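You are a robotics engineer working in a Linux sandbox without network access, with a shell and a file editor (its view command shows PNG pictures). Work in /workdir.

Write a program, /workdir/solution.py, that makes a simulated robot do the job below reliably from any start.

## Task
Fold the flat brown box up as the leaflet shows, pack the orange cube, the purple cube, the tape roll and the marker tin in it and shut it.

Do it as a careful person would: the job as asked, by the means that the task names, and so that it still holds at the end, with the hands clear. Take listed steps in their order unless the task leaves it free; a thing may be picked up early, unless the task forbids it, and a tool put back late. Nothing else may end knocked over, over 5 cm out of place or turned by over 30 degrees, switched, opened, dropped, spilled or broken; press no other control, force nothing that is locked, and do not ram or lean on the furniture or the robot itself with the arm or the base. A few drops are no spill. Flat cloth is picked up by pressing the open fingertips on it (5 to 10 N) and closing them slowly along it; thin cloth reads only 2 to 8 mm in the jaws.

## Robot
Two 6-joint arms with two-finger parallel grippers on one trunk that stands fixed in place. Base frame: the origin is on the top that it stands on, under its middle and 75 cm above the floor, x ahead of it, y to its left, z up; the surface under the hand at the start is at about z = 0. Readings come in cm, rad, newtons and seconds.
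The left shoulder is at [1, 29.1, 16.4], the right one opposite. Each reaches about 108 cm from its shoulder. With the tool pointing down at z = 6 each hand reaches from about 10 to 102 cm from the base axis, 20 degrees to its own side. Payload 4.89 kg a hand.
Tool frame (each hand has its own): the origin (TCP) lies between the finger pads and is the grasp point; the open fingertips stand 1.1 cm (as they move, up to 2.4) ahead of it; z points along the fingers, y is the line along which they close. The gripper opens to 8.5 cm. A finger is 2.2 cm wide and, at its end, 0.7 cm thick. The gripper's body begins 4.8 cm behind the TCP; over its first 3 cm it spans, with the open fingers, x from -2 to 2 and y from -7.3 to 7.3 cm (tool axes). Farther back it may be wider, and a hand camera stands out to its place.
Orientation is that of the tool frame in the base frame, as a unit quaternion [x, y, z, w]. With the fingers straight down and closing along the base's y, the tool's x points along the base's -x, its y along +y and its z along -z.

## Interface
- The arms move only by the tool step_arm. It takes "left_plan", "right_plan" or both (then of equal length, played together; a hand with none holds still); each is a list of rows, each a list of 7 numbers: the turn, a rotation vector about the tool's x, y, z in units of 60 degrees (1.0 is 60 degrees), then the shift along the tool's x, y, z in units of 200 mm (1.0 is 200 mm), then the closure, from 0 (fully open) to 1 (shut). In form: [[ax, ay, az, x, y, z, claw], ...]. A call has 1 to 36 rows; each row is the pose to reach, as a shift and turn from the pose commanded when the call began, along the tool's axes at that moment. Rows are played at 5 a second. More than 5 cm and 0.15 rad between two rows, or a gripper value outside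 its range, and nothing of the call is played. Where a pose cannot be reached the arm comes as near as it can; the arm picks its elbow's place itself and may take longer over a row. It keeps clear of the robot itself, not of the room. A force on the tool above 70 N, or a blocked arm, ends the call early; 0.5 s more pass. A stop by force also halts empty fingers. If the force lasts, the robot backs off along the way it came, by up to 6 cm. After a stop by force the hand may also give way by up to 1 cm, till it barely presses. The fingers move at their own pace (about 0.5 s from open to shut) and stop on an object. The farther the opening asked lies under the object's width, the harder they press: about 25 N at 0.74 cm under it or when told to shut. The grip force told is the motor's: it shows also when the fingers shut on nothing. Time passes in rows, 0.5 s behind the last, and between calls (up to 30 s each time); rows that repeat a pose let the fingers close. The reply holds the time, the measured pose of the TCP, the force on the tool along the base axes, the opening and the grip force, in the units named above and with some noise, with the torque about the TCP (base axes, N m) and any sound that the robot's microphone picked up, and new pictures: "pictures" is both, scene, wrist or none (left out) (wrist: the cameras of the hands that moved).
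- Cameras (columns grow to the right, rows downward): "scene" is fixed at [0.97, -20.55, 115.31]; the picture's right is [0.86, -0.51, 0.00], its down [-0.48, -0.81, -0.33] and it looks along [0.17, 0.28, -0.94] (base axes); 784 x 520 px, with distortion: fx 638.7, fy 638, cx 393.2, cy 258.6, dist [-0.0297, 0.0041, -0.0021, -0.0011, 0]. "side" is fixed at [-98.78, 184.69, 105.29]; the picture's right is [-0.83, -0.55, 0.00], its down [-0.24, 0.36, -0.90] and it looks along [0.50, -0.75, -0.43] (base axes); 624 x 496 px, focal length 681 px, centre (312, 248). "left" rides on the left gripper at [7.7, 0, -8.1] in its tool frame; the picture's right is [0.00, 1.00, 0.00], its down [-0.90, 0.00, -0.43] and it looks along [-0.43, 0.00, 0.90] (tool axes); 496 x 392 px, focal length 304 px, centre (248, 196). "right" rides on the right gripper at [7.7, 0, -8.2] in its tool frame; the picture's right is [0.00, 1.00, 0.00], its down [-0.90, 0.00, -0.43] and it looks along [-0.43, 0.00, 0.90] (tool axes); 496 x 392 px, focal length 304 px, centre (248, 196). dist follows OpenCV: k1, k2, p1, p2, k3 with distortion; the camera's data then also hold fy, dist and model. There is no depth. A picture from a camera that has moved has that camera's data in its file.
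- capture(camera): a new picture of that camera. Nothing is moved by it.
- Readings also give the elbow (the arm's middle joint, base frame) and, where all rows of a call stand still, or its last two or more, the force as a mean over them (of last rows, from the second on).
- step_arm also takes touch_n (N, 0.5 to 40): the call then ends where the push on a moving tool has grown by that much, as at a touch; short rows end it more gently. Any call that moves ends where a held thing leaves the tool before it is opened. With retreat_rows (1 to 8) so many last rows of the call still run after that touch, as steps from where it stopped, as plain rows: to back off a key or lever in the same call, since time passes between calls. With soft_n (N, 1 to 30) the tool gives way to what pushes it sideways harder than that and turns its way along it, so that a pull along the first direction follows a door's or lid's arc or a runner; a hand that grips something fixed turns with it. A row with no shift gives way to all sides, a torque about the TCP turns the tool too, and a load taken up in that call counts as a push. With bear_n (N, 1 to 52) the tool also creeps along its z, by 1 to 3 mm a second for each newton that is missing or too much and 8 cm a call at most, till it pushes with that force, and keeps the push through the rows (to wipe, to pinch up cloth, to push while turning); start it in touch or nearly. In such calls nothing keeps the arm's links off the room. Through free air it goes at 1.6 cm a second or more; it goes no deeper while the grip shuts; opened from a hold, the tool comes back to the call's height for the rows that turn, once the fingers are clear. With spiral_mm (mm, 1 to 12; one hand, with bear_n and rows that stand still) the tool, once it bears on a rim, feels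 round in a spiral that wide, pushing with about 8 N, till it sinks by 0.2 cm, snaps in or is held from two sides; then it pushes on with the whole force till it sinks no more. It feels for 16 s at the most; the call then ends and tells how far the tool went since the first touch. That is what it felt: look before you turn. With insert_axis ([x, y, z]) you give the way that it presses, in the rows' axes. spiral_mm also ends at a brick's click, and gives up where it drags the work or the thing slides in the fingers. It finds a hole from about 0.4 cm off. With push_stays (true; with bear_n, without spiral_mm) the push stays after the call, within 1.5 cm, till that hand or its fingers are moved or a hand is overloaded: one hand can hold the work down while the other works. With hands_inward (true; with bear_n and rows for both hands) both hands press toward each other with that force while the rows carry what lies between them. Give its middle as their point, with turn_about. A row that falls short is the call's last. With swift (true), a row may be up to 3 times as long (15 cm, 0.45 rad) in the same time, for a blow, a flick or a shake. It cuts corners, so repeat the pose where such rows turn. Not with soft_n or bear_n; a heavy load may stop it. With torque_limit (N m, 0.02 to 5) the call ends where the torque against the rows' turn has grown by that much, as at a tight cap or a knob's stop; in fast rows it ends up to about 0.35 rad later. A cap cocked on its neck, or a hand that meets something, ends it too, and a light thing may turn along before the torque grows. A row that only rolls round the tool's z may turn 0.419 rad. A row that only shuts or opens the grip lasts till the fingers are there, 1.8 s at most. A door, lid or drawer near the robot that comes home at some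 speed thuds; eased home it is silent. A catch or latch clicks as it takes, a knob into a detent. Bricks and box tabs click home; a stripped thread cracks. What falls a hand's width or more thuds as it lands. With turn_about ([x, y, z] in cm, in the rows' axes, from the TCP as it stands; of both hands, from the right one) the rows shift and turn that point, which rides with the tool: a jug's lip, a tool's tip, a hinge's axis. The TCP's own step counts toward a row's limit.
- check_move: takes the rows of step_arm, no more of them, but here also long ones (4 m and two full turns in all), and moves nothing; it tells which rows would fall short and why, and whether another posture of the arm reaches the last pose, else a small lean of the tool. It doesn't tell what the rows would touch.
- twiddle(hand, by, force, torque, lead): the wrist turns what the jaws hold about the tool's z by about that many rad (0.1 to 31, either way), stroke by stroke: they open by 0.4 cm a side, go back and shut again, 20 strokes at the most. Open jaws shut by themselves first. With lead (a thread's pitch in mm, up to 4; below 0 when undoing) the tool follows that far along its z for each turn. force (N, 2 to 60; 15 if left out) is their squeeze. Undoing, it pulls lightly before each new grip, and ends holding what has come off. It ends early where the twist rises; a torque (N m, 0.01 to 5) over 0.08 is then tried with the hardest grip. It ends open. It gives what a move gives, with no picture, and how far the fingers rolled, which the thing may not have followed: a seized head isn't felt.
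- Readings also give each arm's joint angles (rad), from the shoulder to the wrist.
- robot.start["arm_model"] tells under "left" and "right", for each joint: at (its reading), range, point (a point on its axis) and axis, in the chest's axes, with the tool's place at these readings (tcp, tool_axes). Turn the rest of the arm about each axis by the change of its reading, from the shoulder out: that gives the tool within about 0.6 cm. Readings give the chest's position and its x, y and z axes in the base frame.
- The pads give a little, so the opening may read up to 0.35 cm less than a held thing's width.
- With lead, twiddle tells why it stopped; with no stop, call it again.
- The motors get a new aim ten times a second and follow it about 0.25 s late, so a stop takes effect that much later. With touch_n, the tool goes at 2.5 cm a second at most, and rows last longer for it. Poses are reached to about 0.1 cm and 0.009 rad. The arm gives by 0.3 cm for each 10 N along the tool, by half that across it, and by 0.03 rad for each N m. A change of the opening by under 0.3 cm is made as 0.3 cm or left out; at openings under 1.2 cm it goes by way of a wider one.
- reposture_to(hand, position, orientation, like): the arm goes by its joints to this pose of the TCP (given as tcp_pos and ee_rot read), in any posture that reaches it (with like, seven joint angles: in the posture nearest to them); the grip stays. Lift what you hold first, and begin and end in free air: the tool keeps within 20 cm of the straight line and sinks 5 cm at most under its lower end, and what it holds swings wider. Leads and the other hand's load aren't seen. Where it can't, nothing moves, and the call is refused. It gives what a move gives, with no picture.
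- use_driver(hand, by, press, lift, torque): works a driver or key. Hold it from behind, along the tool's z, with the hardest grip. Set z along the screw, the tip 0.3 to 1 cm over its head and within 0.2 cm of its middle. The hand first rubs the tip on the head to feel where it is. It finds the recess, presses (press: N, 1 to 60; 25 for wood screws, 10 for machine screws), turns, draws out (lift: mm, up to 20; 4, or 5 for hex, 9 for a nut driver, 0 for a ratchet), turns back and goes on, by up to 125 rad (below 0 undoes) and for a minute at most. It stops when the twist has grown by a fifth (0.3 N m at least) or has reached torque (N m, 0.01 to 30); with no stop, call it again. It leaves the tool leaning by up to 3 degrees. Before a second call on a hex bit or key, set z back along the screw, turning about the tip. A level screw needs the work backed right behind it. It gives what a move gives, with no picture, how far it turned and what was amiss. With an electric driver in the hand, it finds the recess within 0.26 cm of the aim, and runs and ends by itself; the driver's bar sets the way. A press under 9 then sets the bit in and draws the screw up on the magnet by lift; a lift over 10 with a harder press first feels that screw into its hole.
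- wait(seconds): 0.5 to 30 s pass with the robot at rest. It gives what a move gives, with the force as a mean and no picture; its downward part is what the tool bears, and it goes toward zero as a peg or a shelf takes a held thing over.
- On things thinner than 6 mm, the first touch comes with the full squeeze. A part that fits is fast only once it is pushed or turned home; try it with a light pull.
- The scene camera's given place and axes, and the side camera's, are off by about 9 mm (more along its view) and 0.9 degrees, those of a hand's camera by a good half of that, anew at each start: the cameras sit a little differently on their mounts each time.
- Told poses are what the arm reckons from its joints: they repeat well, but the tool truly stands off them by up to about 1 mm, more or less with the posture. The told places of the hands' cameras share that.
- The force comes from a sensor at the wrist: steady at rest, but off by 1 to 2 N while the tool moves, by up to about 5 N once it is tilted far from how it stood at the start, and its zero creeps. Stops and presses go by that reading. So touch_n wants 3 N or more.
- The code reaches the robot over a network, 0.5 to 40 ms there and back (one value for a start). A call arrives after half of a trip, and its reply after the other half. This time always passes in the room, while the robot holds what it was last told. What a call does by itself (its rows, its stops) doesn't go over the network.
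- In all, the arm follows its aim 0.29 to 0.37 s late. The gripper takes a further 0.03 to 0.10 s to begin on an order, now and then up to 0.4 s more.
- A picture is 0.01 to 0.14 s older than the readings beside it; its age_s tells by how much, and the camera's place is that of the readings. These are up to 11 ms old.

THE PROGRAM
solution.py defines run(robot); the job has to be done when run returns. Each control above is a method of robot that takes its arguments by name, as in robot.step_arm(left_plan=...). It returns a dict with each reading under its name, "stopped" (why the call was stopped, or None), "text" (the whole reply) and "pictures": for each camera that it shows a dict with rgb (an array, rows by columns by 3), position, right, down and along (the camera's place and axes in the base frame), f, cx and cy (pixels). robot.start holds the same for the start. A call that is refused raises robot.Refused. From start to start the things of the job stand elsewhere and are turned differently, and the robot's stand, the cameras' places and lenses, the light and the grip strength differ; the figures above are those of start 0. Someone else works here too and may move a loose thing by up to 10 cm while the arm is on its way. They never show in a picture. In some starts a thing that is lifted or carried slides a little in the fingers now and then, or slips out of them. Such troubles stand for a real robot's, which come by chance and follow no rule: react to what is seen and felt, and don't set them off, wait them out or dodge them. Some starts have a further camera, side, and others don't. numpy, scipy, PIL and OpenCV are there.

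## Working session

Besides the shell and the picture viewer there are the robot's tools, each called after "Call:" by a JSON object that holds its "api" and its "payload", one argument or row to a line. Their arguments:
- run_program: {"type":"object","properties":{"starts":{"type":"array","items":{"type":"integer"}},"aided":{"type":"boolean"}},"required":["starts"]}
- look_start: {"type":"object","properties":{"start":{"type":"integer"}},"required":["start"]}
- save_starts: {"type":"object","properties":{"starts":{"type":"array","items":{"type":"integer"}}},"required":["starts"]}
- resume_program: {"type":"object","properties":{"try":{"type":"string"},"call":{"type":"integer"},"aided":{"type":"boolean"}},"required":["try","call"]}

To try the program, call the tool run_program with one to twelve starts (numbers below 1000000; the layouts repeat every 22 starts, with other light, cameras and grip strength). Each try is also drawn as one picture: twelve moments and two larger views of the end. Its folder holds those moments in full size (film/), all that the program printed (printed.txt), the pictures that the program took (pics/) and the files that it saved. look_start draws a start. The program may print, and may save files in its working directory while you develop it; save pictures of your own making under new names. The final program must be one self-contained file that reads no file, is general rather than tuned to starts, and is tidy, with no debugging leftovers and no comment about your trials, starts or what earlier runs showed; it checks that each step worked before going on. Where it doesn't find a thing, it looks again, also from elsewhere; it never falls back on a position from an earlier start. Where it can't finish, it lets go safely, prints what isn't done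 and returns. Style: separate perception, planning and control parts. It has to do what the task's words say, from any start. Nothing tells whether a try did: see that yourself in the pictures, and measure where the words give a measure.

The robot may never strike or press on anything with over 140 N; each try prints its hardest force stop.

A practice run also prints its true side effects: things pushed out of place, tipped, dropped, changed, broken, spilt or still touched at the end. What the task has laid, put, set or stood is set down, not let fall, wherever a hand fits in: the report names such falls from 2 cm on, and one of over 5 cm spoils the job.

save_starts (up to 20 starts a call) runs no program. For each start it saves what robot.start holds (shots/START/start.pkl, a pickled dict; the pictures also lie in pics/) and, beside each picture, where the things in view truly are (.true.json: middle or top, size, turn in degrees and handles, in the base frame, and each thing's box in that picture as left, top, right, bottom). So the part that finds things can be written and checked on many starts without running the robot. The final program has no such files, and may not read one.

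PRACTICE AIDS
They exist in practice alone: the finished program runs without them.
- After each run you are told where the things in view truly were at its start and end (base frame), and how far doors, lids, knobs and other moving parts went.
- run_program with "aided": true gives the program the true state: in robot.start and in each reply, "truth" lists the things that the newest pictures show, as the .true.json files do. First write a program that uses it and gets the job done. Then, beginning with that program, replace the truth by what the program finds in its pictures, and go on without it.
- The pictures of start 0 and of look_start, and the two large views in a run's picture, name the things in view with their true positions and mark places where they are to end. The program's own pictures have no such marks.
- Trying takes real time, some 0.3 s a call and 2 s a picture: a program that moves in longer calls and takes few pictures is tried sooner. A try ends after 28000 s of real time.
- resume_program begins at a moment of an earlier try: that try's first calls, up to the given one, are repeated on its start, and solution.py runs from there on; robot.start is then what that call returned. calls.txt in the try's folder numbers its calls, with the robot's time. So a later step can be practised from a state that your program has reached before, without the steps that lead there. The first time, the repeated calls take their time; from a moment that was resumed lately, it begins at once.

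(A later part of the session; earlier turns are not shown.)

View /workdir/runs/114_start127/film.png

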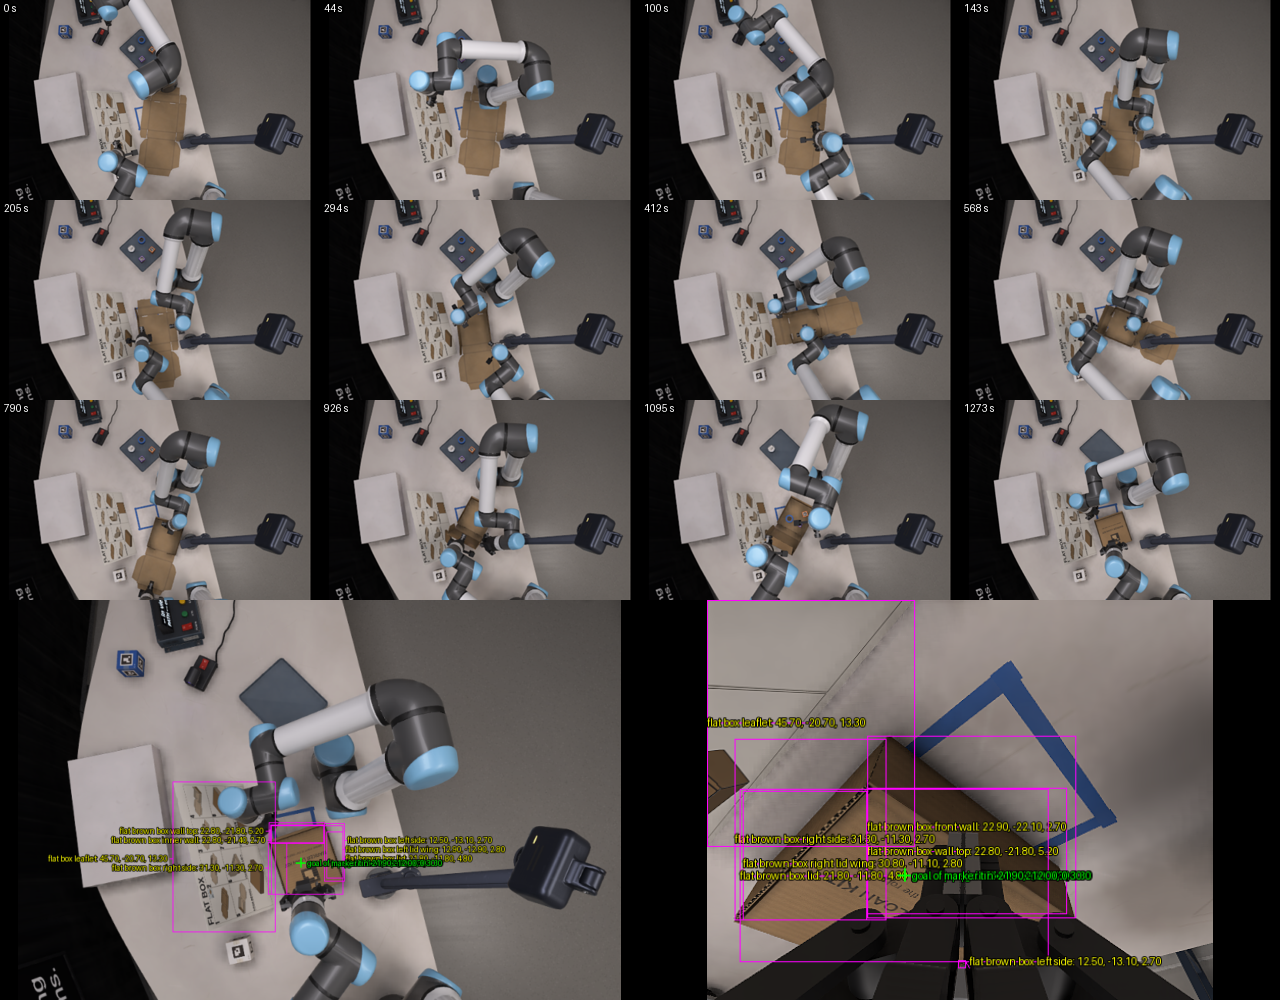

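```bash
cd /workdir; cat dev/pv.py | head -30; python3 dev/pv.py 114_start127 4 0.7 459 464 468 475 478 485 491 493 496 503 506 507; sed -n 1,5p runs/114_start127/calls.txt; wc -l runs/114_start127/calls.txt
```

```text
import sys,cv2,json,numpy as np,glob
run,cols,sc=sys.argv[1],int(sys.argv[2]),float(sys.argv[3]); ims=[]
for n in sys.argv[4:]:
    f=glob.glob(f'/workdir/runs/{run}/pics/{n}_*.png')[0]; im=cv2.imread(f); j=json.load(open(f[:-3]+'json'))
    im=cv2.resize(im,(int(496*sc),int(392*sc)),interpolation=cv2.INTER_AREA)
    im=np.clip(im.astype(float)*min(2.0,235/np.percentile(im,99)),0,255).astype(np.uint8)
    cv2.putText(im,f.split('/')[-1],(4,14),0,0.5,(0,255,255),1); ims.append(im); print(n,{k:j[k] for k in j if k in('position','along','down','time_s')})
ims+=[0*ims[0]]*(-len(ims)%cols)
cv2.imwrite('/workdir/view/out.png',np.vstack([np.hstack(ims[k:k+cols]) for k in range(0,len(ims),cols)]))
459 {'position': [30.09, -21.88, 19.91], 'down': [-0.8884, 0.1671, 0.4277], 'along': [-0.4194, 0.0836, -0.9039]}
464 {'position': [30.02, -21.76, 19.85], 'down': [-0.8883, 0.1708, 0.4264], 'along': [-0.4193, 0.0773, -0.9046]}
468 {'position': [26.56, -24.14, 20.42], 'down': [-0.592, -0.684, 0.4262], 'along': [-0.2795, -0.3217, -0.9047]}
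475 {'position': [18.49, 13.63, 47.23], 'down': [0.0037, -0.7638, 0.6454], 'along': [-0.0004, -0.6454, -0.7638]}
478 {'position': [27.91, -62.88, 19.69], 'down': [-0.4447, -0.788, 0.4258], 'along': [-0.2121, -0.3693, -0.9048]}
485 {'position': [26.08, -22.93, 19.77], 'down': [-0.5788, 0.6943, 0.4278], 'along': [-0.2745, 0.328, -0.9039]}
491 {'position': [26.26, -22.75, 19.86], 'down': [-0.5734, 0.6987, 0.4278], 'along': [-0.2704, 0.3314, -0.9039]}
493 {'position': [16.4, -12.96, 30.02], 'down': [-0.9916, -0.0015, 0.1293], 'along': [-0.1293, -0.0007, -0.9916]}
496 {'position': [27.91, -6.05, 20.38], 'down': [-0.0859, -0.898, 0.4313], 'along': [-0.0381, -0.4297, -0.9022]}
503 {'position': [13.03, 4.51, 41.72], 'down': [0.9028, 0.1354, 0.4081], 'along': [0.43, -0.2807, -0.8581]}
506 {'position': [29.13, 25.75, 18.07], 'down': [0.2031, -0.7486, 0.6312], 'along': [-0.1556, -0.6612, -0.734]}
507 {'position': [29.44, -30.99, 21.07], 'down': [-0.067, 0.7936, 0.6047], 'along': [-0.0491, 0.6028, -0.7964]}
1 2.1 s step_arm
2 4.3 s step_arm
3 9.8 s step_arm
4 11.5 s step_arm
5 11.5 s capture
483 runs/114_start127/calls.txt
```

View /workdir/view/out.png

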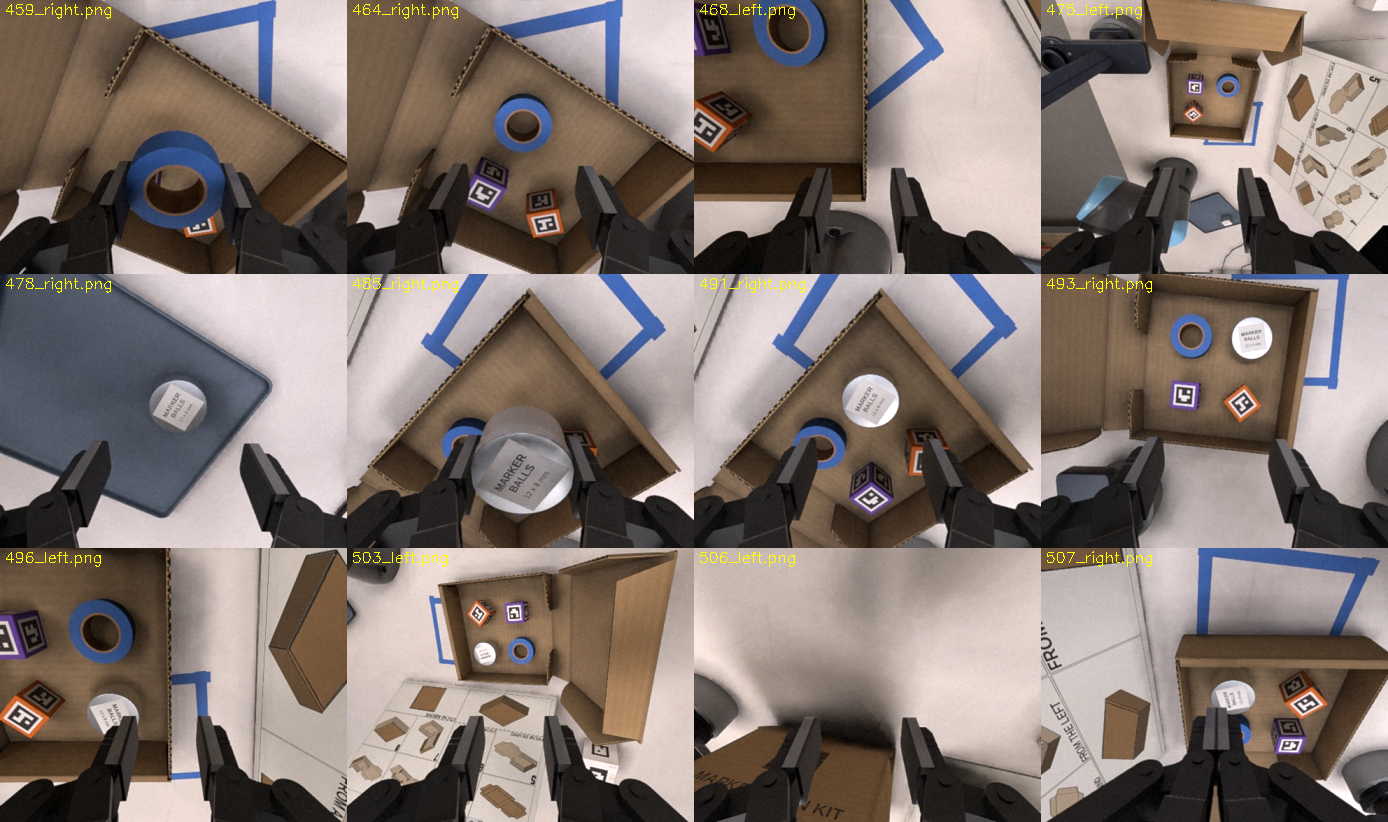

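```bash
cd /workdir; cmp solution.py final_114.py && echo "same as tested"; grep -n -i -E "open\(|pickle|\.json|truth|imwrite|imread|np\.load|np\.save|debug|trial|start [0-9]|layout|TODO|earlier run" solution.py | head -20; grep -n "^import\|^from\|print(" solution.py; grep -n "^# " solution.py | head -30; for r in 122 135; do ls runs/114_start$r/pics/*.png | xargs -n1 basename | tail -36 | tr '\n' ' '; echo; done
```

```text
same as tested
2382:    def work(self, todo, stroke_for, act, claw=1.0):
2383:        """Makes strokes, and looks at what each did, until `todo` names none."""
2385:        for _ in range(len(todo()) + 5):
2386:            if not todo():
2388:            before, name = dict(angles), todo()[0]
2390:                plan = self.take_up(lambda: [stroke_for(each, angles) for each in todo()], claw)
2400:            if name in todo():
2402:        if todo():
2403:            raise Failed(f"{todo()[0]}: {trouble}")
2442:        self.work(lambda: ["shut"] * is_open(), shut_stroke, self.shut, STRADDLING_CLAW)
6:import re
7:from collections import namedtuple
8:from contextlib import suppress
9:from dataclasses import dataclass, field, replace
10:from functools import lru_cache, partial
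11:from itertools import product
13:import cv2
14:import numpy as np
15:from scipy import ndimage, sparse
16:from scipy.sparse.csgraph import dijkstra
17:from scipy.spatial.transform import Rotation
2456:            print(f"Stopped, because {error}. Not done:", "; ".join(name for name, _ in steps[done:]))
2458:    print("The box is folded, packed and shut.")
20:# ======================================================================================
21:# Geometry
22:# ======================================================================================
110:# ======================================================================================
111:# Models: the arms
112:# ======================================================================================
214:# The balls' radii as they count toward the robot's own links, toward the furniture and toward the box.
259:# ======================================================================================
260:# Models: the box, in its own frame (x to its right, y toward the lid, z up from the table)
261:# ======================================================================================
346:# The leaflet's stand, in its own frame: x from the middle of its foot away from the reader.
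354:# A good's frame has its origin under its middle. `period` is the turn after which it looks the same.
384:# ======================================================================================
385:# Perception: pictures
386:# ======================================================================================
456:# ======================================================================================
457:# Perception: finding things by their colours
458:# ======================================================================================
459:# A pattern is a set of points on and around a thing, each with a sign: whether its colour shows there.
460:# A perfect match counts 1; `least` is what a match must count.
548:# ======================================================================================
549:# Perception: the box, by its outline against the table
550:# ======================================================================================
639:# ======================================================================================
640:# Perception: whatever else stands on the table
641:# ======================================================================================
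679:# ======================================================================================
680:# Planning: free space
681:# ======================================================================================
809:# What a route should keep, best first: the ceiling, the arm's room, and the hand's room toward the box.
285_left.png 286_right.png 322_right.png 325_left.png 332_left.png 337_left.png 338_right.png 359_right.png 363_right.png 370_left.png 374_left.png 375_right.png 444_left.png 447_right.png 454_right.png 459_right.png 462_right.png 471_right.png 476_right.png 479_left.png 485_left.png 490_left.png 493_left.png 499_left.png 504_left.png 506_left.png 508_left.png 515_right.png 520_left.png 521_right.png 541_right.png 546_left.png 553_left.png 556_left.png 557_right.png 588_right.png 
284_right.png 287_left.png 295_left.png 298_left.png 299_right.png 318_right.png 322_left.png 329_left.png 333_left.png 334_right.png 398_left.png 403_right.png 411_right.png 416_right.png 421_right.png 428_right.png 430_right.png 438_right.png 440_left.png 447_right.png 451_right.png 459_right.png 465_right.png 468_left.png 475_left.png 478_right.png 485_right.png 490_right.png 492_right.png 495_right.png 503_left.png 506_left.png 514_right.png 518_left.png 519_right.png 550_right.png 
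```

```bash
cd /workdir; python3 dev/pv.py 114_start122 6 0.5 447 454 459 462 471 476 479 485 490 493 499 504 506 508 515 520 521 541 546 553 556 557 588 >/dev/null; cp view/out.png view/o122.png; python3 dev/pv.py 114_start135 6 0.5 403 411 416 421 428 430 438 440 447 451 459 465 468 475 478 485 490 492 495 503 506 514 519 550 >/dev/null; cp view/out.png view/o135.png
```

```text
(no output)
```

View /workdir/view/o122.png

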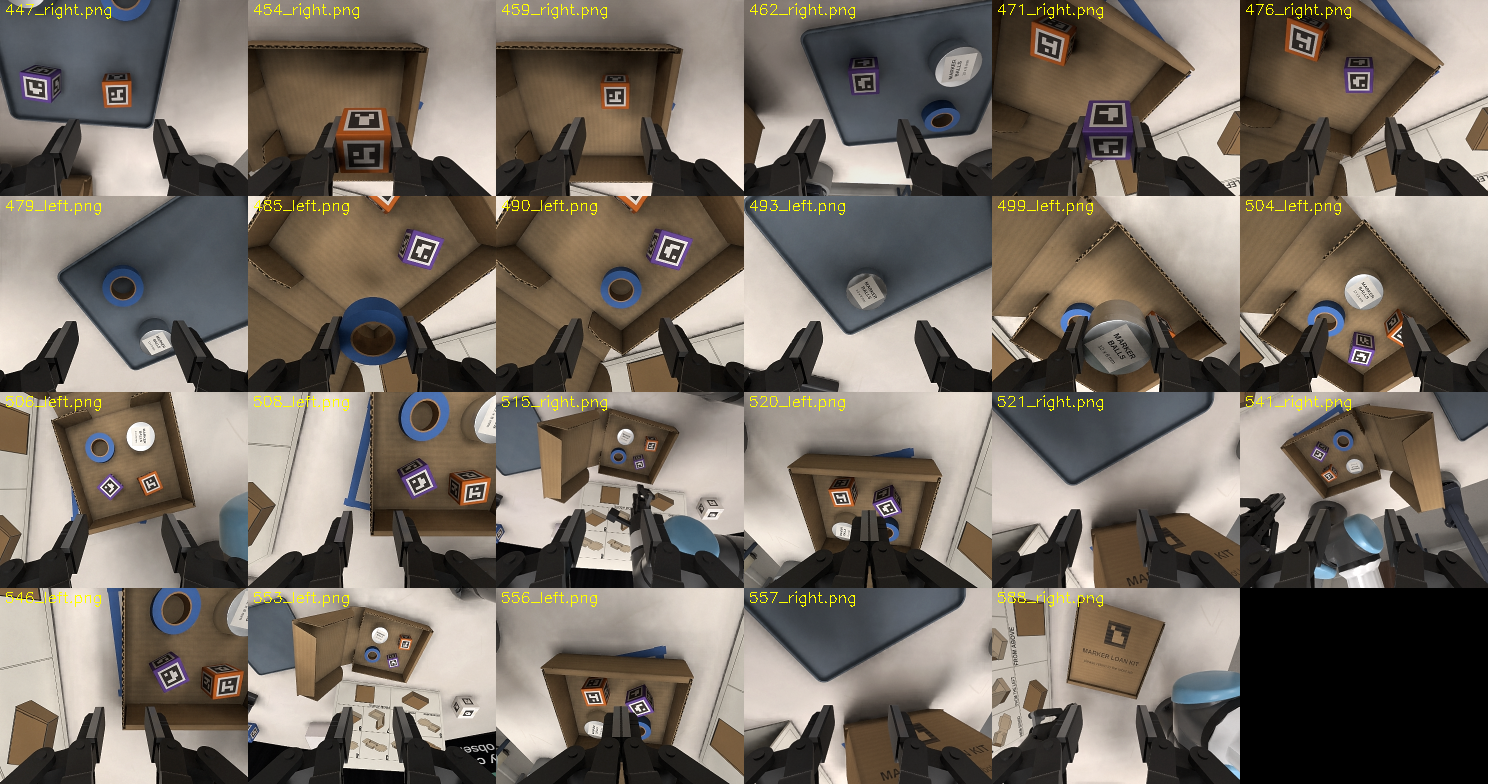

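View /workdir/view/o135.png

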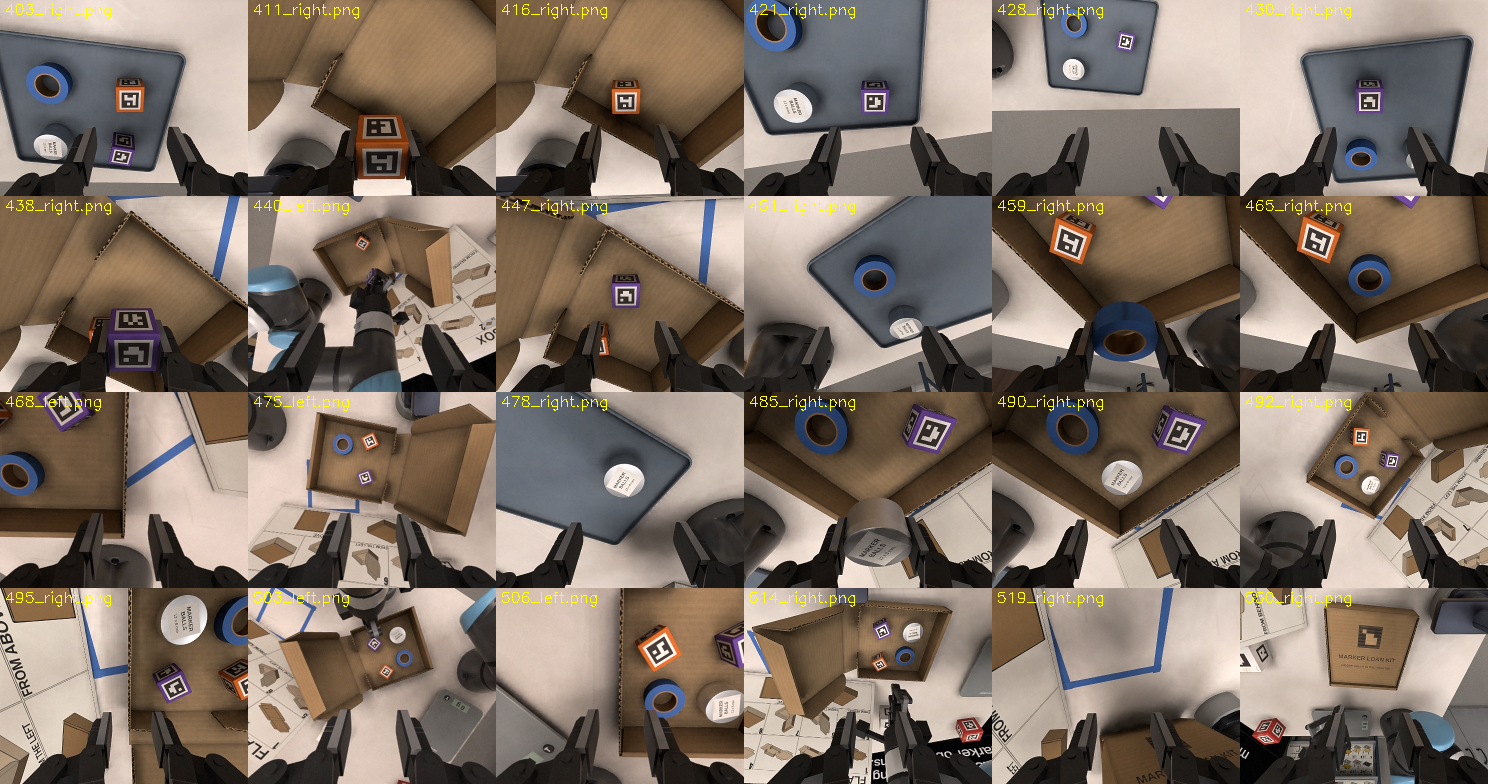

